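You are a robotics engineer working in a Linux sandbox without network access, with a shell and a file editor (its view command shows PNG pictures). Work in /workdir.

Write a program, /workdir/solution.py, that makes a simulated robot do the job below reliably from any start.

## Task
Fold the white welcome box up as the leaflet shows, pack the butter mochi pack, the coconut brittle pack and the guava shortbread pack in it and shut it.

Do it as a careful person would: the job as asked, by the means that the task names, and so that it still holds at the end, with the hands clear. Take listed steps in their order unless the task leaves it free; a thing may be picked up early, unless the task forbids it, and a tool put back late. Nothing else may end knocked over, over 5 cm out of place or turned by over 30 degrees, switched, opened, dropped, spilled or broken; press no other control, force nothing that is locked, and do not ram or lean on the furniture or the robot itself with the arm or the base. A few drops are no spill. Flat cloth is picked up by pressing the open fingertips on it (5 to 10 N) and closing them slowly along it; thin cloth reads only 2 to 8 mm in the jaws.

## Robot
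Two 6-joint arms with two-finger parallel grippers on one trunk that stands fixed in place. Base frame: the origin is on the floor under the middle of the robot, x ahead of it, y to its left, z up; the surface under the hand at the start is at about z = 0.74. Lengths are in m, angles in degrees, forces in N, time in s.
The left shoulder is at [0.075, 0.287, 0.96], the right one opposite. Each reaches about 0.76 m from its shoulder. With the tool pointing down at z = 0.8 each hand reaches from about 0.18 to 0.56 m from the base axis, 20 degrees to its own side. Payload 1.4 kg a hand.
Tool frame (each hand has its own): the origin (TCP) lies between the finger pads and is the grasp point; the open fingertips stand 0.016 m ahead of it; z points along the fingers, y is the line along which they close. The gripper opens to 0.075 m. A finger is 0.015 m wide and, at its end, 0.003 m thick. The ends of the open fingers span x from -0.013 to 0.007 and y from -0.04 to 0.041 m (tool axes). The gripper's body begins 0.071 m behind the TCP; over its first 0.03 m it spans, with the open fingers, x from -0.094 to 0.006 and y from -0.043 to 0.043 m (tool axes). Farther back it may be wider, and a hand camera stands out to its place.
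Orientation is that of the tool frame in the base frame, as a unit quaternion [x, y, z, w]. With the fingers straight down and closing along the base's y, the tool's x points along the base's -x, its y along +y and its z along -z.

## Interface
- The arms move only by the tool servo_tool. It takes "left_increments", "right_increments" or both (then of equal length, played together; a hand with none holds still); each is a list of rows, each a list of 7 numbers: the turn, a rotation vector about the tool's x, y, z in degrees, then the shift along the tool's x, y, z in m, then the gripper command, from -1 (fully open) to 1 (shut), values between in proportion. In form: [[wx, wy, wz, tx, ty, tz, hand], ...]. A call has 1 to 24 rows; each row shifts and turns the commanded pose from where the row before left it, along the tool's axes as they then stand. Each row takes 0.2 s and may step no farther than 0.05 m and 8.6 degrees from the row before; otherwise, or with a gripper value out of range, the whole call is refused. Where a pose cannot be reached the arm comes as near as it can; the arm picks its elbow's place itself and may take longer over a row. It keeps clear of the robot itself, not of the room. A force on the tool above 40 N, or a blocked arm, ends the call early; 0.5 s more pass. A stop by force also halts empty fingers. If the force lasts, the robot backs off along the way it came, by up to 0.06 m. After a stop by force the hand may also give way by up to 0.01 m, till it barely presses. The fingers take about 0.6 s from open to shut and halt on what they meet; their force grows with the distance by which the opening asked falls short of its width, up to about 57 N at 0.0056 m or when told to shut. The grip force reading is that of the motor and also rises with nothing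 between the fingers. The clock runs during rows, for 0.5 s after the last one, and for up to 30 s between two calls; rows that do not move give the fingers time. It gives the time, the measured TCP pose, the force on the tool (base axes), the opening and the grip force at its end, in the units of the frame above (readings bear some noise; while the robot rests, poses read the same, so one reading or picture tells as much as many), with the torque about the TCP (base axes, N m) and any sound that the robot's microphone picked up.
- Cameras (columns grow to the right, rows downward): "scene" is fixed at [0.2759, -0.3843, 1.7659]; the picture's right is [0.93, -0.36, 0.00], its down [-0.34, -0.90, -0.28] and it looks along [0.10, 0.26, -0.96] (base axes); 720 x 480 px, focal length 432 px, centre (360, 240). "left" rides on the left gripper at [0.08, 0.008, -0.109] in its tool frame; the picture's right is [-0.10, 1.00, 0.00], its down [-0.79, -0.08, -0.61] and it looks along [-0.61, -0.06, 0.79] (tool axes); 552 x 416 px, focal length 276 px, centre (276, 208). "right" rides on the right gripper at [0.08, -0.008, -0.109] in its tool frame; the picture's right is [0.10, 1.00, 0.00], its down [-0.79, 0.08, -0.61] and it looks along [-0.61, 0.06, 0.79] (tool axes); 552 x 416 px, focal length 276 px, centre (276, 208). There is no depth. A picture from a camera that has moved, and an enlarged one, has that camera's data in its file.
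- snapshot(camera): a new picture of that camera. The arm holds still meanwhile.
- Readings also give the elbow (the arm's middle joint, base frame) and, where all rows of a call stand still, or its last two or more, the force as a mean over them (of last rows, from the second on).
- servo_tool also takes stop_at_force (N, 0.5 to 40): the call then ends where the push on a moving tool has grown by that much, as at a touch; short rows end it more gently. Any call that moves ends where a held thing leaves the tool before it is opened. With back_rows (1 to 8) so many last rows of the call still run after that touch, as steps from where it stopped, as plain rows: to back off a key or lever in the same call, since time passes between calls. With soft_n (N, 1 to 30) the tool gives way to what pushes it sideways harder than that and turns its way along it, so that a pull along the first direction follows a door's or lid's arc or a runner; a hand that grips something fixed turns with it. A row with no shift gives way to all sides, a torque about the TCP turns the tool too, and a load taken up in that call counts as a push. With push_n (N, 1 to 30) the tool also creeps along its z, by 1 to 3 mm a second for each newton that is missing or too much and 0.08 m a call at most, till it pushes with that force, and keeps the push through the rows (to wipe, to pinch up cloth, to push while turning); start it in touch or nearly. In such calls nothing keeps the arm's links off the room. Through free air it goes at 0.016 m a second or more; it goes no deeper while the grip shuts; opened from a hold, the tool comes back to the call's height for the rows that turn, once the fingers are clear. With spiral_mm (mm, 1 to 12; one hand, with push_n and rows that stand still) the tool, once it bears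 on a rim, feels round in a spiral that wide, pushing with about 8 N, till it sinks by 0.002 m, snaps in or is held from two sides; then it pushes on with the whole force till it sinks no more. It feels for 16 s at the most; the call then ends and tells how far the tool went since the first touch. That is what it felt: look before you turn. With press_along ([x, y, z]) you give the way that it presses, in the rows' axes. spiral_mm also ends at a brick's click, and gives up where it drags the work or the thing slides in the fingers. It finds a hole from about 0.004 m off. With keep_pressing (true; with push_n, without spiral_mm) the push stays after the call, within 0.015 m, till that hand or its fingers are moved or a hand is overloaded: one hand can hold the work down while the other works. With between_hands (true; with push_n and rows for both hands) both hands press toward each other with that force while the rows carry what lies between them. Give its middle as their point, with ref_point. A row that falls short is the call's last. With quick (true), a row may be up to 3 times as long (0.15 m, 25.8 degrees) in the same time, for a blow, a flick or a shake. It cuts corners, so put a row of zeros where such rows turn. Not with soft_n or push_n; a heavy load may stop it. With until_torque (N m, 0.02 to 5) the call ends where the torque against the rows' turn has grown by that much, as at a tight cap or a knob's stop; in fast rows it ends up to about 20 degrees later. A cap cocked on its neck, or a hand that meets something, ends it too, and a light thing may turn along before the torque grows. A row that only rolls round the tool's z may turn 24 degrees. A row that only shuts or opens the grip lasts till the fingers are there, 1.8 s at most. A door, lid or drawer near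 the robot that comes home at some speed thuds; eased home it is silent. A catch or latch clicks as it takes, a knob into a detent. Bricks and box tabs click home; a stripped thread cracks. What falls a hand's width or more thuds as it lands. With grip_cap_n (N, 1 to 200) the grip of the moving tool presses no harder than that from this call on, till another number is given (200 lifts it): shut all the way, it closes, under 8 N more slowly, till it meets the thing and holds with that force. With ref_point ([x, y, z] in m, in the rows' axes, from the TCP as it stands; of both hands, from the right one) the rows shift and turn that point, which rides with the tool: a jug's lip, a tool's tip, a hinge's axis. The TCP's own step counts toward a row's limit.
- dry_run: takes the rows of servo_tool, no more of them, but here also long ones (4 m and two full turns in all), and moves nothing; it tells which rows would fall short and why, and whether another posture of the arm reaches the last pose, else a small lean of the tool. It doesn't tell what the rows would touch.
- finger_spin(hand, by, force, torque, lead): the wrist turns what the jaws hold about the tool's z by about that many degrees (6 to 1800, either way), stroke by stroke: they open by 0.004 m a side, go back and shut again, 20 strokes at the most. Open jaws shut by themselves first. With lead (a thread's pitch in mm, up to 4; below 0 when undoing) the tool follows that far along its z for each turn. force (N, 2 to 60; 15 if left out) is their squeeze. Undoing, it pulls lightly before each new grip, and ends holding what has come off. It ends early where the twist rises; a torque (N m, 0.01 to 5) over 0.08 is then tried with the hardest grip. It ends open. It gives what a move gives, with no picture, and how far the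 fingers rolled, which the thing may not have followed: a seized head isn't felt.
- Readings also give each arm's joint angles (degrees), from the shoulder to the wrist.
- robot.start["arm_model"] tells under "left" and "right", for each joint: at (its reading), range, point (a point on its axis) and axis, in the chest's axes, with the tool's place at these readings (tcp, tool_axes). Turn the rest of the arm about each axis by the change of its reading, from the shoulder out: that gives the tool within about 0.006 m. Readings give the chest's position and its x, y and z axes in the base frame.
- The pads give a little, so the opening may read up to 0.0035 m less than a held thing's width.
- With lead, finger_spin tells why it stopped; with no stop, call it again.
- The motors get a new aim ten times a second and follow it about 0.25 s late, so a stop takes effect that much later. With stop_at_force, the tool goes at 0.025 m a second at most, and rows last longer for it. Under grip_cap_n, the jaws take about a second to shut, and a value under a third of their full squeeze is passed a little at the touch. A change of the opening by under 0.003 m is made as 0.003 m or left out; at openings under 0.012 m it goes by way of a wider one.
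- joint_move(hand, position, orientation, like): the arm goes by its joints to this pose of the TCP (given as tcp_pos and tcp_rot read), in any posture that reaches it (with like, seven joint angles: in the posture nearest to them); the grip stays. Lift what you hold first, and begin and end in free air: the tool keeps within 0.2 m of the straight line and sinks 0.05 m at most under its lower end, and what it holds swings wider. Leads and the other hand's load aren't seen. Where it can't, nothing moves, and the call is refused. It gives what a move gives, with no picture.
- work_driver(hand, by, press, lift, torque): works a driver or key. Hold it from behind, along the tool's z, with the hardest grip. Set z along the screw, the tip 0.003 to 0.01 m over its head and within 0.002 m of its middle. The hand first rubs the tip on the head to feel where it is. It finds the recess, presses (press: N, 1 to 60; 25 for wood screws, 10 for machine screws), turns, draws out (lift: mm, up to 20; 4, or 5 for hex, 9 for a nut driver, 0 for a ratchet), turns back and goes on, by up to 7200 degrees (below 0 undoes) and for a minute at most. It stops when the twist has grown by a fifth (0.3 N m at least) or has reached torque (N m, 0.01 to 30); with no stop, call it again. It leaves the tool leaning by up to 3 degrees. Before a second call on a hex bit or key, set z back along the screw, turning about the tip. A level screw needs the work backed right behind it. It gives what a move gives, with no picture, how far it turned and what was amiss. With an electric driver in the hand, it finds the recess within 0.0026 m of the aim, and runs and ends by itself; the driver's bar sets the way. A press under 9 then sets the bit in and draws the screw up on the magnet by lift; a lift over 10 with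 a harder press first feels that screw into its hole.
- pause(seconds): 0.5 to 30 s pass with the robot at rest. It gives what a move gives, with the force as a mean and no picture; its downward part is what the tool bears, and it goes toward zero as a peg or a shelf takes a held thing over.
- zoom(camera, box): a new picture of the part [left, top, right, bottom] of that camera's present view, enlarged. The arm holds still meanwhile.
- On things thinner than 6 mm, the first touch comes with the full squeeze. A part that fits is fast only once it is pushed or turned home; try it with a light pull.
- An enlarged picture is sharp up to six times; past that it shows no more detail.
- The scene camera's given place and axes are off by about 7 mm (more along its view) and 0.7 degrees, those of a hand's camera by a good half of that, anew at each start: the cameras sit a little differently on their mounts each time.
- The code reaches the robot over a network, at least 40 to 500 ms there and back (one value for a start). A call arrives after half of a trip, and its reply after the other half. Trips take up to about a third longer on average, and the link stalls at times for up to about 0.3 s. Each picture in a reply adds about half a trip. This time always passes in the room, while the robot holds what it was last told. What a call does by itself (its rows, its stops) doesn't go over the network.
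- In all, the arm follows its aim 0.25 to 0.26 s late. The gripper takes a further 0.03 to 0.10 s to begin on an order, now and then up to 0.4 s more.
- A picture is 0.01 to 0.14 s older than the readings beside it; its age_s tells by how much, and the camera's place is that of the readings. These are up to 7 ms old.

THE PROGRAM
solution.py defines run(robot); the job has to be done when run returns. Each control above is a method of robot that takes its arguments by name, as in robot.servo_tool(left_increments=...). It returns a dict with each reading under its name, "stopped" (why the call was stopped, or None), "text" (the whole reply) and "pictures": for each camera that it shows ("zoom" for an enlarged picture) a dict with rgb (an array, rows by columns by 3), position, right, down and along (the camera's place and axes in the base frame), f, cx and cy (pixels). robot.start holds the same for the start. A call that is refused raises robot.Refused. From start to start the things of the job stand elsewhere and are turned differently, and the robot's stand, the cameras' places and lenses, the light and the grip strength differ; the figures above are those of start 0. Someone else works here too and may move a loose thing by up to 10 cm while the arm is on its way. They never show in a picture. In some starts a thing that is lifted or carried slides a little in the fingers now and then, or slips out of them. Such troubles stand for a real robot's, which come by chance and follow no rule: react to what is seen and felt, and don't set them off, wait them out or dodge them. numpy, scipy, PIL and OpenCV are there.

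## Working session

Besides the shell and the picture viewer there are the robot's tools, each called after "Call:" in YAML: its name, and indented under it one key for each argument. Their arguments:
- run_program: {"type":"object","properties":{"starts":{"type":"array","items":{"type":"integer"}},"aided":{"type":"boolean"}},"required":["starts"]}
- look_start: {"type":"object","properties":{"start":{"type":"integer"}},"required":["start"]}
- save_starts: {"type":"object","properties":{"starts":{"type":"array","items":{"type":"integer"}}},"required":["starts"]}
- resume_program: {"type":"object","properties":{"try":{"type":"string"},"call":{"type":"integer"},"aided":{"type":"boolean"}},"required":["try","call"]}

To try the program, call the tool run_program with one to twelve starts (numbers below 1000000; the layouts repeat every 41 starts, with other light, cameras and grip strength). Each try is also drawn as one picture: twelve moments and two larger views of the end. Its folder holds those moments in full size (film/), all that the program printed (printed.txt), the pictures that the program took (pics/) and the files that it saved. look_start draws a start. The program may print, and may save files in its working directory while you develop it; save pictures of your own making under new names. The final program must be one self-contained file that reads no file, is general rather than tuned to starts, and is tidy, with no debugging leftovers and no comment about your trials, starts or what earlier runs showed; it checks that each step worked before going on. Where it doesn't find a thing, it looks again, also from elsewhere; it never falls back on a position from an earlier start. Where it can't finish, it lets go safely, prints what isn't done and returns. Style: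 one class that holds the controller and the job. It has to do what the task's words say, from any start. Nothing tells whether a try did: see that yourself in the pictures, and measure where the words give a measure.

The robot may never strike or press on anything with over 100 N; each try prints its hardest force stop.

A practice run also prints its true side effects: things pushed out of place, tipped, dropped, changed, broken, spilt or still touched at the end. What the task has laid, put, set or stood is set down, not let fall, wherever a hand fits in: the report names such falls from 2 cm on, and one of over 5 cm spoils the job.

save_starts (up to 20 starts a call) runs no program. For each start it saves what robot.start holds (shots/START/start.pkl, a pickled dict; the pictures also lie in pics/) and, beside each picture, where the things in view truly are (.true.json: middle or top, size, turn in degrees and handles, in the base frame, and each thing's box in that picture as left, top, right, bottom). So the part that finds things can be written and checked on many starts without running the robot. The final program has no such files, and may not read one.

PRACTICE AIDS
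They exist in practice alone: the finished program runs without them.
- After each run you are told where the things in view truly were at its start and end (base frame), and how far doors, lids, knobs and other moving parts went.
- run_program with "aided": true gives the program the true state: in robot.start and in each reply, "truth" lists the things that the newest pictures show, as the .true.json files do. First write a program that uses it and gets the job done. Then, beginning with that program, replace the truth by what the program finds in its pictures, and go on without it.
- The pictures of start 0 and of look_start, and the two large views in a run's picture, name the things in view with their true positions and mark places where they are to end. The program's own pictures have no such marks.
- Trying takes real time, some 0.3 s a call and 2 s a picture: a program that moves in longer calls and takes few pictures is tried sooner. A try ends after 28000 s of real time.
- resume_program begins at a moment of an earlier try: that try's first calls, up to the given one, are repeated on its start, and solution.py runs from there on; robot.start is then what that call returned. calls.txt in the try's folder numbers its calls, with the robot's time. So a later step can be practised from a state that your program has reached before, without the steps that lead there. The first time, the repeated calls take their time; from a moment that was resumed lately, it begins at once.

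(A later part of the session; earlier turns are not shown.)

Call:
run_program:
  starts: [5,6,2,0,9,18]
  aided: true

```text
start 5: the program ran to its end; ended at 675 s after 484 calls; force stops 0; side effects: wb box is still touched; picture: runs/085_start5/film.png
truly, at the start (base frame, m): white welcome box middle [0.519, -0.19, 0.741], turned 170.0 degrees; butter mochi pack middle [0.431, 0.134, 0.751], turned 91.0 degrees; white welcome box inside top [0.519, -0.191, 0.743], turned 170.0 degrees; coconut brittle pack middle [0.577, 0.183, 0.749], turned -99.0 degrees; guava shortbread pack middle [0.583, 0.083, 0.75], turned -98.0 degrees; white welcome box right side middle [0.41, -0.171, 0.741], turned to 0.0 degrees (shut 90.0, open 0.0); white welcome box right front ear middle [0.43, -0.056, 0.741], turned to -0.0 degrees (shut 90.0, open 0.0); white welcome box inner wall middle [0.547, -0.022, 0.741], turned to 0.0 degrees (shut 90.0, open 0.0); white welcome box right back ear middle [0.391, -0.285, 0.741], turned to 0.0 degrees (shut 90.0, open 0.0); white welcome box wall top middle [0.543, -0.049, 0.741], turned to -0.0 degrees (shut 90.0, open 0.0); white welcome box front wall middle [0.538, -0.076, 0.741], turned to -0.0 degrees (shut 90.0, open 0.0); white welcome box back wall middle [0.5, -0.304, 0.741], turned to -0.0 degrees (shut 90.0, open 0.0); white welcome box right lid wing middle [0.382, -0.399, 0.741], turned to 0.0 degrees (shut 90.0, open 0.0); white welcome box left front ear middle [0.648, -0.092, 0.741], turned to -0.0 degrees (shut 90.0, open 0.0)
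truly, at the end (base frame, m): white welcome box middle [0.42, -0.191, 0.741], turned 178.0 degrees; butter mochi pack middle [0.431, 0.134, 0.751], turned 91.0 degrees; white welcome box inside top [0.42, -0.193, 0.743], turned 178.0 degrees; coconut brittle pack middle [0.577, 0.183, 0.749], turned -99.0 degrees; guava shortbread pack middle [0.583, 0.083, 0.75], turned -98.0 degrees; white welcome box front wall middle [0.424, -0.075, 0.742], turned to 0.0 degrees (shut 90.0, open 0.0); white welcome box left side middle [0.504, -0.194, 0.766], turned to 94.9 degrees (shut 90.0, open 0.0); white welcome box right side middle [0.332, -0.188, 0.766], turned to 87.5 degrees (shut 90.0, open 0.0); white welcome box wall top middle [0.425, -0.048, 0.742], turned to -0.0 degrees (shut 90.0, open 0.0); white welcome box left front ear middle [0.528, -0.085, 0.767], turned to -43.6 degrees (shut 90.0, open 0.0); white welcome box right front ear middle [0.317, -0.077, 0.765], turned to -40.5 degrees (shut 90.0, open 0.0); white welcome box inner wall middle [0.426, -0.021, 0.742], turned to -0.0 degrees (shut 90.0, open 0.0); white welcome box right back ear middle [0.356, -0.281, 0.767], turned to 80.9 degrees (shut 90.0, open 0.0); white welcome box back wall middle [0.416, -0.307, 0.741], turned to 0.0 degrees (shut 90.0, open 0.0); white welcome box left back ear middle [0.519, -0.302, 0.767], turned to -43.6 degrees (shut 90.0, open 0.0); white welcome box lid middle [0.412, -0.417, 0.741], turned to -0.0 degrees (shut 90.0, open 0.0)
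truly, parts that move: white welcome box right side turns from 90 (shut) to 0 (open) degrees: 0 at the start, 0 to 159.7 on the way, 87.5 at the end; white welcome box right front ear turns from 90 (shut) to 0 (open) degrees: -0 at the start, -74.7 to -0 on the way, -40.5 at the end; white welcome box inner wall turns from 90 (shut) to 0 (open) degrees: 0 at the start, 0 to 0 on the way, -0 at the end; white welcome box right back ear turns from 90 (shut) to 0 (open) degrees: 0 at the start, -74.7 to 154.5 on the way, 80.9 at the end; white welcome box wall top turns from 90 (shut) to 0 (open) degrees: -0 at the start, -0 to -0 on the way, -0 at the end; white welcome box front wall turns from 90 (shut) to 0 (open) degrees: -0 at the start, -0 to 0.3 on the way, 0 at the end; white welcome box back wall turns from 90 (shut) to 0 (open) degrees: -0 at the start, -0.1 to 0.2 on the way, 0 at the end; white welcome box right lid wing turns from 90 (shut) to 0 (open) degrees: 0 at the start, 0 to 0 on the way, 0 at the end
find_blank@4 calibrate@39 fold_sides@290 square_sides@371 FAIL the left back ear would not fold in
 [484] t675 [0.42, -0.191] 178.0  lbe=-44 lfe=-44 ls=95 rbe=81 rfe=-40 rs=88

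start 6: the program ran to its end; ended at 794 s after 555 calls; force stops 0; side effects: none; picture: runs/085_start6/film.png
truly, at the start (base frame, m): white welcome box middle [0.404, -0.141, 0.741], turned 162.0 degrees; butter mochi pack middle [0.291, 0.138, 0.751], turned -169.0 degrees; white welcome box inside top [0.403, -0.143, 0.743], turned 162.0 degrees; coconut brittle pack middle [0.516, 0.181, 0.749], turned 11.0 degrees; guava shortbread pack middle [0.406, 0.194, 0.75], turned 109.0 degrees; white welcome box right side middle [0.298, -0.108, 0.741], turned to 0.0 degrees (shut 90.0, open 0.0); white welcome box right back ear middle [0.263, -0.217, 0.741], turned to 0.0 degrees (shut 90.0, open 0.0); white welcome box right front ear middle [0.334, 0.004, 0.741], turned to -0.0 degrees (shut 90.0, open 0.0); white welcome box back wall middle [0.368, -0.252, 0.741], turned to -0.0 degrees (shut 90.0, open 0.0); white welcome box front wall middle [0.439, -0.031, 0.741], turned to -0.0 degrees (shut 90.0, open 0.0); white welcome box inner wall middle [0.455, 0.021, 0.741], turned to 0.0 degrees (shut 90.0, open 0.0); white welcome box wall top middle [0.447, -0.005, 0.741], turned to -0.0 degrees (shut 90.0, open 0.0); white welcome box left side middle [0.509, -0.175, 0.741], turned to 0.0 degrees (shut 90.0, open 0.0); white welcome box right lid wing middle [0.238, -0.329, 0.741], turned to 0.0 degrees (shut 90.0, open 0.0); white welcome box left back ear middle [0.474, -0.285, 0.741], turned to 0.0 degrees (shut 90.0, open 0.0); white welcome box lid middle [0.335, -0.357, 0.741], turned to 0.0 degrees (shut 90.0, open 0.0)
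truly, at the end (base frame, m): white welcome box middle [0.404, -0.148, 0.742], turned 179.0 degrees; butter mochi pack middle [0.291, 0.138, 0.751], turned -169.0 degrees; white welcome box inside top [0.404, -0.149, 0.743], turned 179.0 degrees; coconut brittle pack middle [0.516, 0.181, 0.749], turned 11.0 degrees; guava shortbread pack middle [0.406, 0.194, 0.75], turned 109.0 degrees; white welcome box right side middle [0.317, -0.146, 0.766], turned to 89.0 degrees (shut 90.0, open 0.0); white welcome box right back ear middle [0.342, -0.239, 0.766], turned to 81.1 degrees (shut 90.0, open 0.0); white welcome box right front ear middle [0.348, -0.056, 0.766], turned to 84.6 degrees (shut 90.0, open 0.0); white welcome box inner wall middle [0.407, 0.007, 0.789], turned to 1.4 degrees (shut 90.0, open 0.0); white welcome box front wall middle [0.406, -0.037, 0.756], turned to 36.1 degrees (shut 90.0, open 0.0); white welcome box wall top middle [0.407, -0.014, 0.772], turned to 1.3 degrees (shut 90.0, open 0.0); white welcome box back wall middle [0.402, -0.263, 0.742], turned to -0.0 degrees (shut 90.0, open 0.0); white welcome box left front ear middle [0.469, -0.058, 0.771], turned to 84.6 degrees (shut 90.0, open 0.0); white welcome box left back ear middle [0.467, -0.239, 0.77], turned to 85.1 degrees (shut 90.0, open 0.0); white welcome box left side middle [0.495, -0.149, 0.765], turned to 78.4 degrees (shut 90.0, open 0.0); white welcome box right lid wing middle [0.299, -0.375, 0.742], turned to 0.2 degrees (shut 90.0, open 0.0)
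truly, parts that move: white welcome box right side turns from 90 (shut) to 0 (open) degrees: 0 at the start, 0 to 159.8 on the way, 89 at the end; white welcome box right back ear turns from 90 (shut) to 0 (open) degrees: 0 at the start, -75.2 to 154.6 on the way, 81.1 at the end; white welcome box right front ear turns from 90 (shut) to 0 (open) degrees: -0 at the start, -75.2 to 149.9 on the way, 84.6 at the end; white welcome box back wall turns from 90 (shut) to 0 (open) degrees: -0 at the start, -0.1 to 6.4 on the way, -0 at the end; white welcome box front wall turns from 90 (shut) to 0 (open) degrees: -0 at the start, -0 to 68.9 on the way, 36.1 at the end; white welcome box inner wall turns from 90 (shut) to 0 (open) degrees: 0 at the start, 0 to 8.8 on the way, 1.4 at the end; white welcome box wall top turns from 90 (shut) to 0 (open) degrees: -0 at the start, -0 to 10.3 on the way, 1.3 at the end; white welcome box left side turns from 90 (shut) to 0 (open) degrees: 0 at the start, 0 to 161.2 on the way, 78.4 at the end
find_blank@4 calibrate@40 fold_sides@285 square_sides@369 fold_ears@501 reach_under@530 FAIL the right hand found nothing under it
 [555] t794 [0.404, -0.148] 179.0  fw=36 lbe=85 lfe=85 ls=78 rbe=81 rfe=85 rs=89

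start 2: the program ran to its end; ended at 910 s after 519 calls; force stops 0; side effects: wb box is still touched; picture: runs/085_start2/film.png
truly, at the start (base frame, m): white welcome box middle [0.478, -0.1, 0.741], turned 169.0 degrees; butter mochi pack middle [0.445, 0.218, 0.751], turned -91.0 degrees; white welcome box inside top [0.478, -0.102, 0.743], turned 169.0 degrees; coconut brittle pack middle [0.611, 0.229, 0.749], turned -109.0 degrees; guava shortbread pack middle [0.529, 0.146, 0.75], turned -87.0 degrees; white welcome box right side middle [0.369, -0.078, 0.741], turned to 0.0 degrees (shut 90.0, open 0.0); white welcome box right back ear middle [0.347, -0.191, 0.741], turned to 0.0 degrees (shut 90.0, open 0.0); white welcome box right front ear middle [0.392, 0.037, 0.741], turned to -0.0 degrees (shut 90.0, open 0.0); white welcome box back wall middle [0.455, -0.213, 0.741], turned to -0.0 degrees (shut 90.0, open 0.0); white welcome box front wall middle [0.501, 0.014, 0.741], turned to -0.0 degrees (shut 90.0, open 0.0); white welcome box right lid wing middle [0.334, -0.305, 0.741], turned to 0.0 degrees (shut 90.0, open 0.0); white welcome box wall top middle [0.506, 0.041, 0.741], turned to -0.0 degrees (shut 90.0, open 0.0); white welcome box inner wall middle [0.511, 0.067, 0.741], turned to 0.0 degrees (shut 90.0, open 0.0); white welcome box lid middle [0.434, -0.322, 0.741], turned to 0.0 degrees (shut 90.0, open 0.0); white welcome box left side middle [0.587, -0.121, 0.741], turned to 0.0 degrees (shut 90.0, open 0.0); white welcome box left back ear middle [0.564, -0.234, 0.741], turned to 0.0 degrees (shut 90.0, open 0.0)
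truly, at the end (base frame, m): white welcome box middle [0.409, -0.103, 0.741], turned -180.0 degrees; butter mochi pack middle [0.445, 0.218, 0.751], turned -91.0 degrees; white welcome box inside top [0.409, -0.105, 0.743], turned -180.0 degrees; coconut brittle pack middle [0.611, 0.229, 0.749], turned -109.0 degrees; guava shortbread pack middle [0.529, 0.146, 0.75], turned -87.0 degrees; white welcome box front wall middle [0.408, 0.013, 0.742], turned to 0.0 degrees (shut 90.0, open 0.0); white welcome box wall top middle [0.408, 0.04, 0.742], turned to -0.0 degrees (shut 90.0, open 0.0); white welcome box right side middle [0.321, -0.103, 0.766], turned to 86.2 degrees (shut 90.0, open 0.0); white welcome box left side middle [0.507, -0.103, 0.763], turned to 61.2 degrees (shut 90.0, open 0.0); white welcome box left front ear middle [0.509, 0.015, 0.761], turned to -6.4 degrees (shut 90.0, open 0.0); white welcome box right front ear middle [0.302, 0.007, 0.764], turned to -39.0 degrees (shut 90.0, open 0.0); white welcome box inner wall middle [0.408, 0.067, 0.742], turned to -0.0 degrees (shut 90.0, open 0.0); white welcome box right back ear middle [0.348, -0.194, 0.767], turned to 85.4 degrees (shut 90.0, open 0.0); white welcome box back wall middle [0.409, -0.219, 0.741], turned to 0.0 degrees (shut 90.0, open 0.0); white welcome box left back ear middle [0.51, -0.218, 0.761], turned to -7.1 degrees (shut 90.0, open 0.0); white welcome box lid middle [0.41, -0.329, 0.741], turned to -0.0 degrees (shut 90.0, open 0.0)
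truly, parts that move: white welcome box right side turns from 90 (shut) to 0 (open) degrees: 0 at the start, 0 to 158.7 on the way, 86.2 at the end; white welcome box right back ear turns from 90 (shut) to 0 (open) degrees: 0 at the start, -71.8 to 158 on the way, 85.4 at the end; white welcome box right front ear turns from 90 (shut) to 0 (open) degrees: -0 at the start, -71.8 to 0.1 on the way, -39 at the end; white welcome box back wall turns from 90 (shut) to 0 (open) degrees: -0 at the start, -0.1 to 0.3 on the way, 0 at the end; white welcome box front wall turns from 90 (shut) to 0 (open) degrees: -0 at the start, -0 to 0.2 on the way, 0 at the end; white welcome box right lid wing turns from 90 (shut) to 0 (open) degrees: 0 at the start, 0 to 0 on the way, 0 at the end; white welcome box wall top turns from 90 (shut) to 0 (open) degrees: -0 at the start, -0 to -0 on the way, -0 at the end; white welcome box inner wall turns from 90 (shut) to 0 (open) degrees: 0 at the start, 0 to 0 on the way, -0 at the end
find_blank@4 calibrate@41 fold_sides@307 square_sides@390 FAIL the left back ear would not fold in
 [519] t909 [0.409, -0.103] -180.0  lbe=-7 lfe=-6 ls=61 rbe=85 rfe=-39 rs=86

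start 0: the program ran to its end; ended at 862 s after 540 calls; force stops 0; side effects: wb box is still touched; picture: runs/085_start0/film.png
truly, at the start (base frame, m): white welcome box middle [0.503, -0.211, 0.741], turned 170.0 degrees; butter mochi pack middle [0.438, 0.161, 0.751], turned 90.0 degrees; white welcome box inside top [0.503, -0.213, 0.743], turned 170.0 degrees; coconut brittle pack middle [0.566, 0.03, 0.749], turned -109.0 degrees; guava shortbread pack middle [0.418, 0.014, 0.75], turned 0.0 degrees; white welcome box right side middle [0.394, -0.192, 0.741], turned to 0.0 degrees (shut 90.0, open 0.0); white welcome box right back ear middle [0.374, -0.306, 0.741], turned to 0.0 degrees (shut 90.0, open 0.0); white welcome box right front ear middle [0.414, -0.076, 0.741], turned to -0.0 degrees (shut 90.0, open 0.0); white welcome box back wall middle [0.483, -0.325, 0.741], turned to -0.0 degrees (shut 90.0, open 0.0); white welcome box right lid wing middle [0.364, -0.42, 0.741], turned to 0.0 degrees (shut 90.0, open 0.0); white welcome box front wall middle [0.523, -0.097, 0.741], turned to -0.0 degrees (shut 90.0, open 0.0); white welcome box wall top middle [0.527, -0.07, 0.741], turned to -0.0 degrees (shut 90.0, open 0.0); white welcome box inner wall middle [0.532, -0.043, 0.741], turned to 0.0 degrees (shut 90.0, open 0.0); white welcome box lid middle [0.464, -0.434, 0.741], turned to 0.0 degrees (shut 90.0, open 0.0); white welcome box left side middle [0.612, -0.23, 0.741], turned to 0.0 degrees (shut 90.0, open 0.0); white welcome box left back ear middle [0.592, -0.343, 0.741], turned to 0.0 degrees (shut 90.0, open 0.0)
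truly, at the end (base frame, m): white welcome box middle [0.403, -0.24, 0.741], turned -177.0 degrees; butter mochi pack middle [0.438, 0.161, 0.751], turned 90.0 degrees; white welcome box inside top [0.403, -0.242, 0.743], turned -177.0 degrees; coconut brittle pack middle [0.566, 0.03, 0.749], turned -109.0 degrees; guava shortbread pack middle [0.383, 0.024, 0.75], turned -36.0 degrees; white welcome box front wall middle [0.397, -0.125, 0.741], turned to -0.0 degrees (shut 90.0, open 0.0); white welcome box left side middle [0.489, -0.236, 0.766], turned to 90.4 degrees (shut 90.0, open 0.0); white welcome box wall top middle [0.396, -0.097, 0.742], turned to 0.0 degrees (shut 90.0, open 0.0); white welcome box right side middle [0.316, -0.244, 0.766], turned to 88.2 degrees (shut 90.0, open 0.0); white welcome box left front ear middle [0.5, -0.123, 0.766], turned to -34.6 degrees (shut 90.0, open 0.0); white welcome box inner wall middle [0.395, -0.07, 0.742], turned to 0.0 degrees (shut 90.0, open 0.0); white welcome box right front ear middle [0.291, -0.136, 0.765], turned to -42.8 degrees (shut 90.0, open 0.0); white welcome box right back ear middle [0.347, -0.334, 0.766], turned to 84.6 degrees (shut 90.0, open 0.0); white welcome box left back ear middle [0.469, -0.337, 0.765], turned to 65.3 degrees (shut 90.0, open 0.0); white welcome box back wall middle [0.408, -0.356, 0.741], turned to 0.0 degrees (shut 90.0, open 0.0); white welcome box lid middle [0.414, -0.466, 0.741], turned to -0.0 degrees (shut 90.0, open 0.0)
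truly, parts that move: white welcome box right side turns from 90 (shut) to 0 (open) degrees: 0 at the start, 0 to 160.7 on the way, 88.2 at the end; white welcome box right back ear turns from 90 (shut) to 0 (open) degrees: 0 at the start, -77.9 to 158.6 on the way, 84.6 at the end; white welcome box right front ear turns from 90 (shut) to 0 (open) degrees: -0 at the start, -77.9 to 0.1 on the way, -42.8 at the end; white welcome box back wall turns from 90 (shut) to 0 (open) degrees: -0 at the start, -0 to 0.2 on the way, 0 at the end; white welcome box right lid wing turns from 90 (shut) to 0 (open) degrees: 0 at the start, 0 to 0 on the way, 0 at the end; white welcome box front wall turns from 90 (shut) to 0 (open) degrees: -0 at the start, -0 to 0.2 on the way, -0 at the end; white welcome box wall top turns from 90 (shut) to 0 (open) degrees: -0 at the start, -0 to 0.1 on the way, 0 at the end; white welcome box inner wall turns from 90 (shut) to 0 (open) degrees: 0 at the start, 0 to 0 on the way, 0 at the end
find_blank@4 calibrate@40 fold_sides@341 square_sides@431 FAIL the left back ear would not fold in
 [540] t861 [0.403, -0.24] -177.0  lbe=65 lfe=-35 ls=90 rbe=85 rfe=-43 rs=88

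start 9: the program ran to its end; ended at 705 s after 500 calls; force stops 1, the hardest at 40 N; side effects: wb box is still touched; picture: runs/085_start9/film.png
truly, at the start (base frame, m): white welcome box middle [0.467, -0.248, 0.741], turned 146.0 degrees; butter mochi pack middle [0.394, 0.123, 0.751], turned -70.0 degrees; white welcome box inside top [0.466, -0.249, 0.743], turned 146.0 degrees; coconut brittle pack middle [0.563, 0.129, 0.749], turned -93.0 degrees; guava shortbread pack middle [0.549, 0.024, 0.75], turned -109.0 degrees; white welcome box right side middle [0.375, -0.186, 0.741], turned to 0.0 degrees (shut 90.0, open 0.0); white welcome box right back ear middle [0.311, -0.283, 0.741], turned to 0.0 degrees (shut 90.0, open 0.0); white welcome box right front ear middle [0.44, -0.089, 0.741], turned to -0.0 degrees (shut 90.0, open 0.0); white welcome box back wall middle [0.403, -0.344, 0.741], turned to -0.0 degrees (shut 90.0, open 0.0); white welcome box front wall middle [0.531, -0.151, 0.741], turned to -0.0 degrees (shut 90.0, open 0.0); white welcome box right lid wing middle [0.256, -0.383, 0.741], turned to 0.0 degrees (shut 90.0, open 0.0); white welcome box wall top middle [0.546, -0.128, 0.741], turned to -0.0 degrees (shut 90.0, open 0.0); white welcome box inner wall middle [0.561, -0.106, 0.741], turned to 0.0 degrees (shut 90.0, open 0.0); white welcome box lid middle [0.342, -0.436, 0.741], turned to 0.0 degrees (shut 90.0, open 0.0); white welcome box left side middle [0.559, -0.309, 0.741], turned to 0.0 degrees (shut 90.0, open 0.0); white welcome box left back ear middle [0.495, -0.405, 0.741], turned to 0.0 degrees (shut 90.0, open 0.0)
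truly, at the end (base frame, m): white welcome box middle [0.39, -0.248, 0.741], turned 180.0 degrees; butter mochi pack middle [0.394, 0.123, 0.751], turned -70.0 degrees; white welcome box inside top [0.39, -0.25, 0.743], turned 180.0 degrees; coconut brittle pack middle [0.563, 0.129, 0.749], turned -93.0 degrees; guava shortbread pack middle [0.549, 0.024, 0.75], turned -109.0 degrees; white welcome box front wall middle [0.391, -0.132, 0.742], turned to 0.1 degrees (shut 90.0, open 0.0); white welcome box wall top middle [0.391, -0.105, 0.742], turned to -0.1 degrees (shut 90.0, open 0.0); white welcome box left side middle [0.476, -0.248, 0.766], turned to 90.9 degrees (shut 90.0, open 0.0); white welcome box right side middle [0.302, -0.247, 0.766], turned to 86.0 degrees (shut 90.0, open 0.0); white welcome box left front ear middle [0.492, -0.135, 0.766], turned to -31.7 degrees (shut 90.0, open 0.0); white welcome box inner wall middle [0.391, -0.078, 0.742], turned to -0.0 degrees (shut 90.0, open 0.0); white welcome box right front ear middle [0.282, -0.138, 0.764], turned to -44.2 degrees (shut 90.0, open 0.0); white welcome box left back ear middle [0.449, -0.341, 0.765], turned to 79.9 degrees (shut 90.0, open 0.0); white welcome box right back ear middle [0.328, -0.34, 0.767], turned to 81.7 degrees (shut 90.0, open 0.0); white welcome box back wall middle [0.389, -0.364, 0.742], turned to 0.0 degrees (shut 90.0, open 0.0); white welcome box lid middle [0.389, -0.474, 0.742], turned to -0.0 degrees (shut 90.0, open 0.0)
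truly, parts that move: white welcome box right side turns from 90 (shut) to 0 (open) degrees: 0 at the start, 0 to 162 on the way, 86 at the end; white welcome box right back ear turns from 90 (shut) to 0 (open) degrees: 0 at the start, -78.9 to 155.4 on the way, 81.7 at the end; white welcome box right front ear turns from 90 (shut) to 0 (open) degrees: -0 at the start, -78.9 to 0.4 on the way, -44.2 at the end; white welcome box back wall turns from 90 (shut) to 0 (open) degrees: -0 at the start, -0.8 to 2.5 on the way, 0 at the end; white welcome box front wall turns from 90 (shut) to 0 (open) degrees: -0 at the start, -0.2 to 0.3 on the way, 0.1 at the end; white welcome box right lid wing turns from 90 (shut) to 0 (open) degrees: 0 at the start, 0 to 0.1 on the way, 0.1 at the end; white welcome box wall top turns from 90 (shut) to 0 (open) degrees: -0 at the start, -0.1 to -0 on the way, -0.1 at the end; white welcome box inner wall turns from 90 (shut) to 0 (open) degrees: 0 at the start, -0.1 to 0 on the way, -0 at the end
find_blank@4 calibrate@37 fold_sides@309 square_sides@394 FAIL the left back ear would not fold in
 [500] t705 [0.39, -0.248] 180.0  lbe=80 lfe=-32 ls=91 rbe=82 rfe=-44 rs=86

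start 18: the program ran to its end; ended at 898 s after 565 calls; force stops 0; side effects: none; picture: runs/085_start18/film.png
truly, at the start (base frame, m): white welcome box middle [0.485, -0.26, 0.741], turned 156.0 degrees; butter mochi pack middle [0.436, 0.08, 0.751], turned -96.0 degrees; white welcome box inside top [0.484, -0.262, 0.743], turned 156.0 degrees; coconut brittle pack middle [0.638, 0.009, 0.749], turned 23.0 degrees; guava shortbread pack middle [0.444, -0.001, 0.75], turned 90.0 degrees; white welcome box right back ear middle [0.337, -0.32, 0.741], turned to 0.0 degrees (shut 90.0, open 0.0); white welcome box right side middle [0.384, -0.215, 0.741], turned to 0.0 degrees (shut 90.0, open 0.0); white welcome box right lid wing middle [0.299, -0.428, 0.741], turned to 0.0 degrees (shut 90.0, open 0.0); white welcome box back wall middle [0.437, -0.366, 0.741], turned to -0.0 degrees (shut 90.0, open 0.0); white welcome box right front ear middle [0.432, -0.108, 0.741], turned to -0.0 degrees (shut 90.0, open 0.0); white welcome box lid middle [0.392, -0.466, 0.741], turned to 0.0 degrees (shut 90.0, open 0.0); white welcome box front wall middle [0.532, -0.154, 0.741], turned to -0.0 degrees (shut 90.0, open 0.0); white welcome box wall top middle [0.543, -0.129, 0.741], turned to -0.0 degrees (shut 90.0, open 0.0); white welcome box left back ear middle [0.538, -0.41, 0.741], turned to 0.0 degrees (shut 90.0, open 0.0); white welcome box left side middle [0.586, -0.305, 0.741], turned to 0.0 degrees (shut 90.0, open 0.0); white welcome box inner wall middle [0.554, -0.105, 0.741], turned to 0.0 degrees (shut 90.0, open 0.0)
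truly, at the end (base frame, m): white welcome box middle [0.396, -0.27, 0.742], turned 177.0 degrees; butter mochi pack middle [0.436, 0.08, 0.751], turned -96.0 degrees; white welcome box inside top [0.396, -0.272, 0.743], turned 177.0 degrees; coconut brittle pack middle [0.638, 0.009, 0.749], turned 23.0 degrees; guava shortbread pack middle [0.444, -0.001, 0.75], turned 90.0 degrees; white welcome box wall top middle [0.4, -0.182, 0.79], turned to 76.0 degrees (shut 90.0, open 0.0); white welcome box inner wall middle [0.4, -0.186, 0.767], turned to 102.9 degrees (shut 90.0, open 0.0); white welcome box front wall middle [0.4, -0.178, 0.766], turned to 89.6 degrees (shut 90.0, open 0.0); white welcome box left front ear middle [0.457, -0.185, 0.765], turned to 89.6 degrees (shut 90.0, open 0.0); white welcome box right front ear middle [0.343, -0.179, 0.765], turned to 89.6 degrees (shut 90.0, open 0.0); white welcome box left side middle [0.482, -0.274, 0.766], turned to 90.1 degrees (shut 90.0, open 0.0); white welcome box right side middle [0.309, -0.266, 0.766], turned to 90.1 degrees (shut 90.0, open 0.0); white welcome box left back ear middle [0.451, -0.362, 0.765], turned to 88.3 degrees (shut 90.0, open 0.0); white welcome box right back ear middle [0.332, -0.359, 0.765], turned to 82.4 degrees (shut 90.0, open 0.0); white welcome box back wall middle [0.39, -0.386, 0.742], turned to 0.1 degrees (shut 90.0, open 0.0); white welcome box lid middle [0.385, -0.496, 0.742], turned to -0.1 degrees (shut 90.0, open 0.0)
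truly, parts that move: white welcome box right back ear turns from 90 (shut) to 0 (open) degrees: 0 at the start, -70.7 to 155.1 on the way, 82.4 at the end; white welcome box right side turns from 90 (shut) to 0 (open) degrees: 0 at the start, 0 to 158.4 on the way, 90.1 at the end; white welcome box right lid wing turns from 90 (shut) to 0 (open) degrees: 0 at the start, 0 to 0 on the way, -0 at the end; white welcome box back wall turns from 90 (shut) to 0 (open) degrees: -0 at the start, -0.6 to 6.6 on the way, 0.1 at the end; white welcome box right front ear turns from 90 (shut) to 0 (open) degrees: -0 at the start, -70.7 to 162 on the way, 89.6 at the end; white welcome box lid turns from 90 (shut) to 0 (open) degrees: 0 at the start, -0.1 to 0.2 on the way, -0.1 at the end; white welcome box front wall turns from 90 (shut) to 0 (open) degrees: -0 at the start, -0 to 90.8 on the way, 89.6 at the end; white welcome box wall top turns from 90 (shut) to 0 (open) degrees: -0 at the start, -0 to 97.5 on the way, 76 at the end
find_blank@4 calibrate@34 fold_sides@269 square_sides@340 fold_ears@467 reach_under@496 roll_front@541 FAIL the right hand found nothing under it
 [565] t898 [0.396, -0.27] 177.0  fw=90 iw=103 lbe=88 lfe=90 ls=90 rbe=82 rfe=90 rs=90 wt=76
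```

```bash
cd /workdir/runs; for s in 5 2; do echo "#### $s"; sed -n '/== fold_sides/,$p' 085_start$s/log.txt | cut -c1-900; done
```

```text
#### 5
== fold_sides [290] t451 [0.403, -0.191] 178.0  ls=73 rs=70
  Lr 0.84 (-5,1,0.3);1/1/1/1/<16,0,1>  Lr 0.83 (-4,1,0.5) rs=70-4;  Ll 0.85 (-4,1,0.2);1/1/1/1/0:70/w0/F24   Lr 0.85 (-3,1,0.3);1/1/2/1/80 d5 F-0; 95 d4 F1; 113 d5 F2; 127 d4 F3; 139:140/w0/F5 143:143/w0/F8 147:147/w0/F11 151:151/w0/F12 156:159/w0/F11   Lr 0.86 (-4,0,0.8) rs=94+0 rfe=-41+1 rbe=-41+1;
  Lr 0.88 (-4,1,1.1);1/1/0/1/86 d5 F-1; 96 d3 F-4; 106 d6 F-0; 126 d4 F0; 139:140/w0/F9 143:146/w0/F11 147:150/w0/F11 151:159/w0/F11 156:161/w0/F18   Lr 0.85 (-4,1,0.7) ls=155-37 lfe=-70+208 lbe=-64+196;

== square_sides [371] t558 [0.42, -0.191] 178.0  lbe=-64 lfe=-70 ls=155 rbe=-41 rfe=-40 rs=94
  Lr 0.81 (-4,-1,0.6) ls=155-37 lfe=-70+208 rbe=-41+3 lbe=-63+195;  Lr 0.65 (-3,1,0.4) ls=154-36 lfe=-70+208 lbe=-62+194;2/1/0/0/-20 d1 F3; -6 d0 F3; 17 d0 F1; 44 d1 F1; 64 d2 F1; 87 d2 F2; 118 d1 F4; 139 d2 F0; 154 d1 F-2; 154 d1 F-2;   Lr 0.81 (-5,1,0.8) ls=95+23 lfe=-44+182 rbe=81+1 lbe=-44+175;
  Lr 0.84 (-5,1,0.8) ls=95+22 lfe=-44+182 lbe=-44+48;  Lr 0.61 (-3,2,0.5) ls=95+23 lfe=-44+182 lbe=-44+48;1/1/1/1/-44 d3 F-2; -44 d2 F-2; -44 d1 F-2; -44 d1 F-2; -44 d1 F-1; -44 d2 F1; -44 d1 F2; -44 d1 F1;   Lr 0.77 (-4,0,0.2) ls=95+22 lfe=-44+182 lbe=-44+48;
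  Lr 0.60 (-3,3,0.4) ls=95+22 lfe=-44+182 lbe=-44+48;0/0/1/1/-44 d3 F-2; -44 d1 F-1; -44 d1 F-2; -44 d1 F-1; -44 d1 F-2; -44 d1 F1; -44 d1 F2; -44 d0 F0;   Lr 0.77 (-4,0,0.1) ls=95+22 lfe=-44+182 lbe=-44+48;
  Lr 0.62 (-3,1,0.2) ls=95+23 lfe=-44+181 lbe=-44+48;1/1/0/1/-44 d4 F-2; -44 d1 F-1; -44 d0 F-1; -44 d1 F-2; -44 d1 F-1; -44 d2 F2; -44 d1 F2; -44 d1 F2;   Lr 0.78 (-3,0,0.1) ls=95+23 lfe=-44+182 lbe=-44+46;
  Lr 0.64 (-3,1,0.2) ls=95+22 lfe=-44+182 lbe=-44+45;1/1/1/0/-44 d3 F-3; -44 d2 F-2; -44 d1 F-2; -44 d1 F-2; -44 d1 F-2; -44 d2 F2; -44 d1 F2; -44 d1 F1;   Lr 0.76 (-4,0,0.3) ls=95+22 lfe=-44+182 lbe=-44+48;
FAIL the left back ear would not fold in
#### 2
== fold_sides [307] t586 [0.391, -0.104] -180.0  ls=68 rs=79
  Lr 0.82 (2,1,0.3);0/1/1/0/<18,2,0>  Lr 0.84 (3,-1,-0.1) rs=79+5;  Ll 0.77 (2,-3,-0.3) rs=79+5;0/1/0/0/0:79/w0/F23   Lr 0.86 (3,0,-0.0);1/1/0/0/91 d3 F1; 101 d3 F2; 115 d3 F0; 125 d4 F1; 139:138/w0/F3 143:142/w0/F4 147:145/w0/F8 151:149/w0/F13 156:158/w0/F9   Lr 0.83 (2,-2,0.3) rs=94+2 rfe=-39+1 rbe=-39-3;
  Lr 0.85 (3,-3,0.2);1/0/0/1/84 d3 F-2; 96 d5 F-3; 106 d6 F-1; 126 d4 F1; 139:140/w0/F9 143:147/w0/F12 147:78/w0/F0 151:78/w0/F-1 156:78/w0/F1   Lr 0.82 (2,-2,0.4) ls=63+57 lfe=-7+137 lbe=-7+7;

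== square_sides [390] t722 [0.409, -0.102] -180.0  lbe=-7 lfe=-7 ls=63 rbe=-39 rfe=-39 rs=94
  Lr 0.85 (3,-3,0.0) ls=63+58 lfe=-7+137 rbe=-39+5 lbe=-7+7;  Lr 0.63 (3,-0,0.1) ls=63+58 lfe=-7+137 rbe=-39+5 lbe=-7+7;1/0/1/0/-21 d1 F2; -4 d0 F1; 20 d2 F2; 45 d3 F-0; 69 d2 F1; 94 d2 F2; 122 d2 F2; 146 d2 F1; 158 d1 F-2; 158 d0 F-1;   Lr 0.76 (2,-2,0.2) rs=86+9 ls=63+60 lfe=-7+137 rbe=85+1 lbe=-7+7;
  Lr 0.70 (-0,-4,0.4) rs=86+9 ls=63+60 lfe=-7+137 lbe=-7-3;  Lr 0.54 (1,-3,0.3) rs=86+9 ls=63+60 lfe=-7+137;  Lr 0.77 (1,-2,0.4) rs=86+8 ls=63+60 lfe=-7+137;1/1/1/0/-9 d1 F-1; -9 d1 F-1; -9 d1 F-1; -9 d0 F-2; -9 d1 F-1; -9 d1 F1; -9 d1 F2; -9 d2 F2; -9 d1 F2;   Lr 0.70 (0,-4,0.4) rs=86+8 ls=62+61 lfe=-7+137 lbe=-9-3;
  Lr 0.54 (0,-2,0.3) rs=86+8 ls=62+61 lfe=-7+137;  Lr 0.79 (2,-2,0.2) rs=86+8 ls=62+61 lfe=-7+137;0/2/0/1/-8 d1 F-2; -8 d1 F-2; -8 d2 F-2; -8 d1 F-2; -8 d3 F1; -8 d3 F1; -8 d2 F1; -8 d3 F2; -8 d1 F-0;   Lr 0.71 (0,-4,0.5) rs=86+8 ls=61+61 lfe=-7+137 lbe=-8-4;
  Lr 0.55 (1,-2,0.3) rs=86+8 ls=61+61 lfe=-7+137;  Lr 0.76 (1,-3,0.5) rs=86+7 ls=61+61 lfe=-7+137;1/1/1/0/-8 d2 F-2; -8 d1 F-1; -8 d1 F-1; -8 d1 F-1; -8 d1 F-1; -8 d3 F1; -8 d2 F1; -8 d1 F2; -8 d1 F0;   Lr 0.72 (0,-4,0.4) rs=86+6 ls=61+61 lfe=-7+137 lbe=-8-4;
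  Lr 0.54 (0,-3,0.4) rs=86+6 ls=61+61 lfe=-7+137;  Lr 0.79 (1,-3,0.6) rs=86+5 ls=61+60 lfe=-7+137;1/1/1/1/-7 d2 F-2; -7 d1 F-2; -7 d2 F-2; -7 d1 F-2; -7 d2 F1; -7 d2 F2; -7 d1 F2; -7 d2 F2; -7 d1 F-2;   Lr 0.72 (1,-4,0.5) ls=61+60 lfe=-6+136 lbe=-7+1;
FAIL the left back ear would not fold in
```

```bash
cd /workdir/dev; cat t_look.py dbg.py t_loose.py; ls ../runs/085_start2/look0[34]*.pkl | tr '\n' ' '; ls ../runs/085_start5/look03[5-9]*.pkl | tr '\n' ' '; for s in 0 9; do echo "#### $s"; sed -n '/== fold_sides/,$p' ../runs/085_start$s/log.txt | cut -c1-500; done
```

```text
import sys,glob; sys.path.insert(0,'/workdir/dev')
from dbg import *
fs=sorted(glob.glob('/workdir/runs/%s*/look*.pkl'%sys.argv[1])); print([f[-8:-4] for f in fs]); ims=[]
for k in sys.argv[2:]:
    d=loadlook([f for f in fs if int(f[-8:-4])==int(k)][0]); sh=d['true'].copy(); sh[:3]=d['found'][:3]
    sh,seen,_=refine(d['view'],sh,np.r_[10,10,4,[.01]*14])
    ims.append(show(seen,sh,'%s %s'%(k,' '.join('%.0f'%a for a in sh[3:] if abs(a)>3))))
sheet(ims,3 if len(ims)>4 else 2)
from eyes import *
import pickle,json,time
np.set_printoptions(precision=1,suppress=True,linewidth=200)
def show(view,shape,text=''):
    im=np.clip(view['rgb']-6,0,255)[...,::-1].astype('u1').copy(); rim=rims(view,shape)
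    for p,s in zip(rim['at'],matches(view,rim,4)[1]): cv2.circle(im,tuple((p*8).astype(int).tolist()),7,(0,150,0) if s>0.5 else (0,0,255),-1,cv2.LINE_AA,3)
    cv2.putText(im,text,(4,im.shape[0]-8),0,0.55,(0,255,255),1); return im
def sheet(ims,cols,out='/workdir/pics/t.png',W=None):
    W=W or 1500//cols; H=W*3//4; o=[]
    for k,i in enumerate(ims):
        s=min(W/i.shape[1],H/i.shape[0]); i=cv2.resize(i,None,fx=s,fy=s,interpolation=cv2.INTER_AREA if s<1 else cv2.INTER_CUBIC)
        c=np.zeros((H,W,3),np.uint8); c[:i.shape[0],:i.shape[1]]=i[:H,:W]; o.append(c)
    while len(o)%cols: o.append(np.zeros_like(o[0]))
    cv2.imwrite(out,np.vstack([np.hstack(o[i:i+cols]) for i in range(0,len(o),cols)]))
def shot(n):
    st=pickle.load(open(f'/workdir/shots/{n}/start.pkl','rb')); T={}
    for c in ('scene','left','right'):
        for t in json.load(open(f'/workdir/shots/{n}/pics/000_{c}.true.json'))['things']: T[t['name'].replace('white welcome box','').strip() or 'box']=t
    return st,T
def loadpic(f):
    p=json.load(open(f[:-4]+'.json')); p['rgb']=cv2.imread(f)[...,::-1]; return p
def loadlook(f):
    d=pickle.load(open(f,'rb'))
    if 'view' in d: d['views']=[{**d['view'],'raw':d['rgb']}]
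    d['views']=[{**make_view(dict(rgb=v['raw'],right=v['rot'][:,0],down=v['rot'][:,1],along=v['rot'][:,2],position=v['eye']*MM,f=v['f'],cx=0,cy=0),'hand' in v),**v} for v in d['views']]
    d['view']=d['views'][0]; return d
from dbg import *
import glob,sys,os
from arms import *
class K(Arms):
    def __init__(s): pass
bad=[];n=0
for f in sorted(glob.glob('/workdir/runs/08[3-9]*/look*.pkl')):
    d=pickle.load(open(f,'rb'))
    if not d['loose'] or d['true'] is None: continue
    k=list(CREASES).index(d['loose'][0]); n+=1; e=d['found'][3+k]-d['true'][3+k]
    if '083' in f: continue
    if abs(e)>5 and d['true'][3+k]>-20: print(f[14:],d['loose'],d['true'][3+k],e.round())
print(n)
../runs/085_start2/look0306.pkl ../runs/085_start2/look0310.pkl ../runs/085_start2/look0325.pkl ../runs/085_start2/look0329.pkl ../runs/085_start2/look0346.pkl ../runs/085_start2/look0366.pkl ../runs/085_start2/look0369.pkl ../runs/085_start2/look0389.pkl ../runs/085_start2/look0393.pkl ../runs/085_start2/look0396.pkl ../runs/085_start2/look0416.pkl ../runs/085_start2/look0419.pkl ../runs/085_start2/look0422.pkl ../runs/085_start2/look0425.pkl ../runs/085_start2/look0444.pkl ../runs/085_start2/look0447.pkl ../runs/085_start2/look0450.pkl ../runs/085_start2/look0469.pkl ../runs/085_start2/look0472.pkl ../runs/085_start2/look0475.pkl ../runs/085_start2/look0494.pkl ../runs/085_start2/look0497.pkl ../runs/085_start5/look0350.pkl ../runs/085_start5/look0370.pkl ../runs/085_start5/look0374.pkl ../runs/085_start5/look0377.pkl ../runs/085_start5/look0397.pkl #### 0
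== fold_sides [341] t590 [0.402, -0.236] -178.0  ls=74 rs=79
  Ll 0.85 (-5,-10,-1.4);2/1/1/1/0:79/w0/F27<0,-3,0>   Lr 0.89 (-5,-7,-1.4);1/1/2/1/90 d4 F2; 103 d2 F2; 115 d4 F1; 126 d4 F2; 139:138/w0/F0 143:80/w0/F1 147:80/w0/F2 151:80/w0/F2 156:80/w0/F2   Lr 0.82 (-6,-9,-1.4) rs=64+0 rfe=-0+0 rbe=-0+0;
  Lr 0.88 (-5,-7,-1.4);1/1/2/ >>392 right : row 2 (row 2: the arm would meet the robot's body; short by 0.003 m and 0.0 degrees)
2/78 d3 F1; 96 d2 F1; 112 d4 F1; 127 d5 F1; 140:138/w0/F5 145:143/w0/F7 150:147/w0/F11 155:152/w0/F13 161:161/w0/F16   Lr 0.87 (-6,-9,-2.2) rs=95+1 rfe=-43-1 rbe=-43-1;
  Lr 0.88 (-5,-9,-2.1);0/0/1/1/85 d5 F-2; 93 d6 F-3; 110 d4 F0; 130 d1 F1; 139:142/w0/F11 143:149/w0/F13 147:157/w0/F10 151:158/w0/F15 156:159/w0/F21   Lr 0.84 (-6,-10,-1.3) ls=94-0 lfe=-35-11 lbe=-40-0;

== square_sides [431] t725 [0.403, -0.239] -178.0  lbe=-40 lfe=-35 ls=94 rbe=-43 rfe=-43 rs=95
  Lr 0.86 (-6,-8,-1.2) lfe=-35-11 rbe=-43+5;<0,-2,0>  Lr 0.87 (-7,-7,-1.4) lfe=-35-11;1/0/1/1/-22 d2 F3; -7 d1 F1; 16 d2 F2; 44 d2 F1; 64 d2 F-0; 86 d3 F2; 116 d3 F-2; 143 d3 F-0; 157 d1 F-4; 159 d1 F-2;   Lr 0.81 (-7,-9,-1.3) lfe=-35-11 rbe=85+1;
  Lr 0.87 (-8,-8,-1.2) lfe=-35-11 lbe=-40-0;  Lr 0.76 (-6,-7,-1.1) lfe=-35-11;2/0/1/1/-32 d2 F-2; -8 d2 F-1; 16 d2 F-2; 36 d4 F-1; 69 d2 F-2; 90 d2 F-1; 98 d7 F3; 98 d17 F12; 109 d23 F19; 111 d23 F17;   Lr 0.79 (-6,-9,-1.7) lfe=-35-11 lbe=59-5;
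  Lr 0.78 (-6,-8,-1.5) lfe=-35-11 lbe=59-5;0/0/1/2/64 d4 F-2; 88 d1 F-2; 108 d2 F1; 108 d13 F10; 114 d20 F20; 114 d20 F22;   Lr 0.87 (-8,-10,-2.1) lfe=-35-11 lbe=64+6;
  Lr 0.77 (-7,-8,-1.9) lfe=-35-11;1/1/1/2/81 d2 F-2; 108 d1 F-1; 109 d10 F6; 109 d21 F18; 110 d22 F22; 111 d22 F22;   Lr 0.87 (-7,-9,-2.0) lfe=-35-11 lbe=64+4;
  Lr 0.77 (-7,-8,-1.7) lfe=-35-12;1/0/0/1/79 d3 F-2; 105 d1 F-1; 111 d9 F7; 112 d20 F16; 112 d22 F20; 113 d22 F21;   Lr 0.87 (-7,-10,-1.9) lfe=-35-12 lbe=65+3;
FAIL the left back ear would not fold in
#### 9
== fold_sides [309] t485 [0.431, -0.253] 180.0  ls=72 rs=80
  Lr 0.82 (3,6,0.6);2/1/2/1/<-42,8,-1>  Lr 0.85 (3,4,0.7) rs=81+5;  Ll 0.82 (3,2,0.7);1/1/1/1/0:81/w0/F28<0,-2,0>   Lr 0.84 (3,5,1.0);1/0/1/1/91 d4 F1; 104 d4 F1; 116 d3 F1; 129 d2 F2; 139:146/w0/F22 143:157/w0/F8 147:160/w0/F12 151:162/w0/F21 156:162/w0/F29   Lr 0.86 (3,4,0.3) rs=96+4 rfe=-44-2 rbe=-44+0;
  Lr 0.87 (4,2,0.2);1/1/1/0/84 d6 F-2; 97 d3 F-4; 103 d7 F-2; 117 d10 F-0; 139:139/w0/F9 143:142/w0/F11 147:146/w0/F13 151:150/w0/F18 156:157/w0/F23   Lr 0.83 (2,2,1.1) ls=92-0 lfe=-32+168 lbe=-36+0;

== square_sides [394] t593 [0.39, -0.247] 179.0  lbe=-36 lfe=-32 ls=92 rbe=-44 rfe=-44 rs=96
  Lr 0.83 (1,3,1.3) lfe=-32+168 rbe=-44+0;  Lr 0.86 (2,3,1.0) lfe=-32+168;1/2/1/1/-26 d3 F2; -9 d2 F2; 7 d2 F1; 35 d2 F2; 58 d2 F-1; 84 d2 F0; 107 d2 F0; 136 d1 F-1; 155 d2 F-3; 155 d2 F-1;   Lr 0.78 (3,3,1.0) rs=86+11 lfe=-32+167 rbe=82+2;
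  Lr 0.85 (2,5,1.3) rs=86+11 lfe=-32+167 lbe=-36+0;  Lr 0.88 (2,5,1.3) rs=86+11 lfe=-32+167;1/1/1/0/-25 d4 F-2; -1 d2 F-2; 24 d1 F-2; 44 d3 F-3; 70 d2 F-2; 91 d3 F-1; 115 d3 F4; 130 d10 F13; 146 d12 F23; 146 d12 F27;   Lr 0.80 (3,4,-0.3) rs=86+11 lfe=-32+168 lbe=78-2;
  Lr 0.76 (3,6,0.2) rs=86+11 lfe=-32+167;1/1/1/1/87 d3 F-1; 116 d1 F-2; 128 d8 F4; 142 d15 F14; 142 d14 F19;   Lr 0.81 (2,4,-0.0) rs=86+11 lfe=-32+168 lbe=80-2;
  Lr 0.77 (3,6,0.3) rs=86+11 lfe=-32+169;1/0/1/1/89 d3 F-1; 117 d1 F0; 140 d6 F6; 140 d16 F19; 140 d15 F25;   Lr 0.81 (2,3,0.1) rs=86+11 lfe=-32+169 lbe=80-2;
  Lr 0.76 (2,6,0.4) rs=86+11 lfe=-32+169;1/1/1/1/89 d3 F-2; 118 d1 F1; 118 d13 F8; 128 d19 F17; 128 d19 F24;   Lr 0.80 (2,4,0.0) rs=86+11 lfe=-32+169 lbe=80-2;
FAIL the left back ear would not fold in
```

```bash
cd /workdir/dev; ls ../runs/085_start0/film; python t_look.py 085_start2 389 393 416 >/dev/null; cp ../pics/t.png ../pics/a.png; python t_look.py 085_start5 370 397 >/dev/null; python - <<'E'
import cv2,numpy as np
a=cv2.imread('/workdir/pics/a.png'); b=cv2.imread('/workdir/pics/t.png')
a[562:,750:]=b[:562,:750]; cv2.imwrite('/workdir/pics/t.png',a)
E
```

```text
00_0s.png
01_77s.png
02_168s.png
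03_248s.png
04_381s.png
05_474s.png
06_578s.png
07_689s.png
08_763s.png
09_795s.png
10_839s.png
11_862s.png
```

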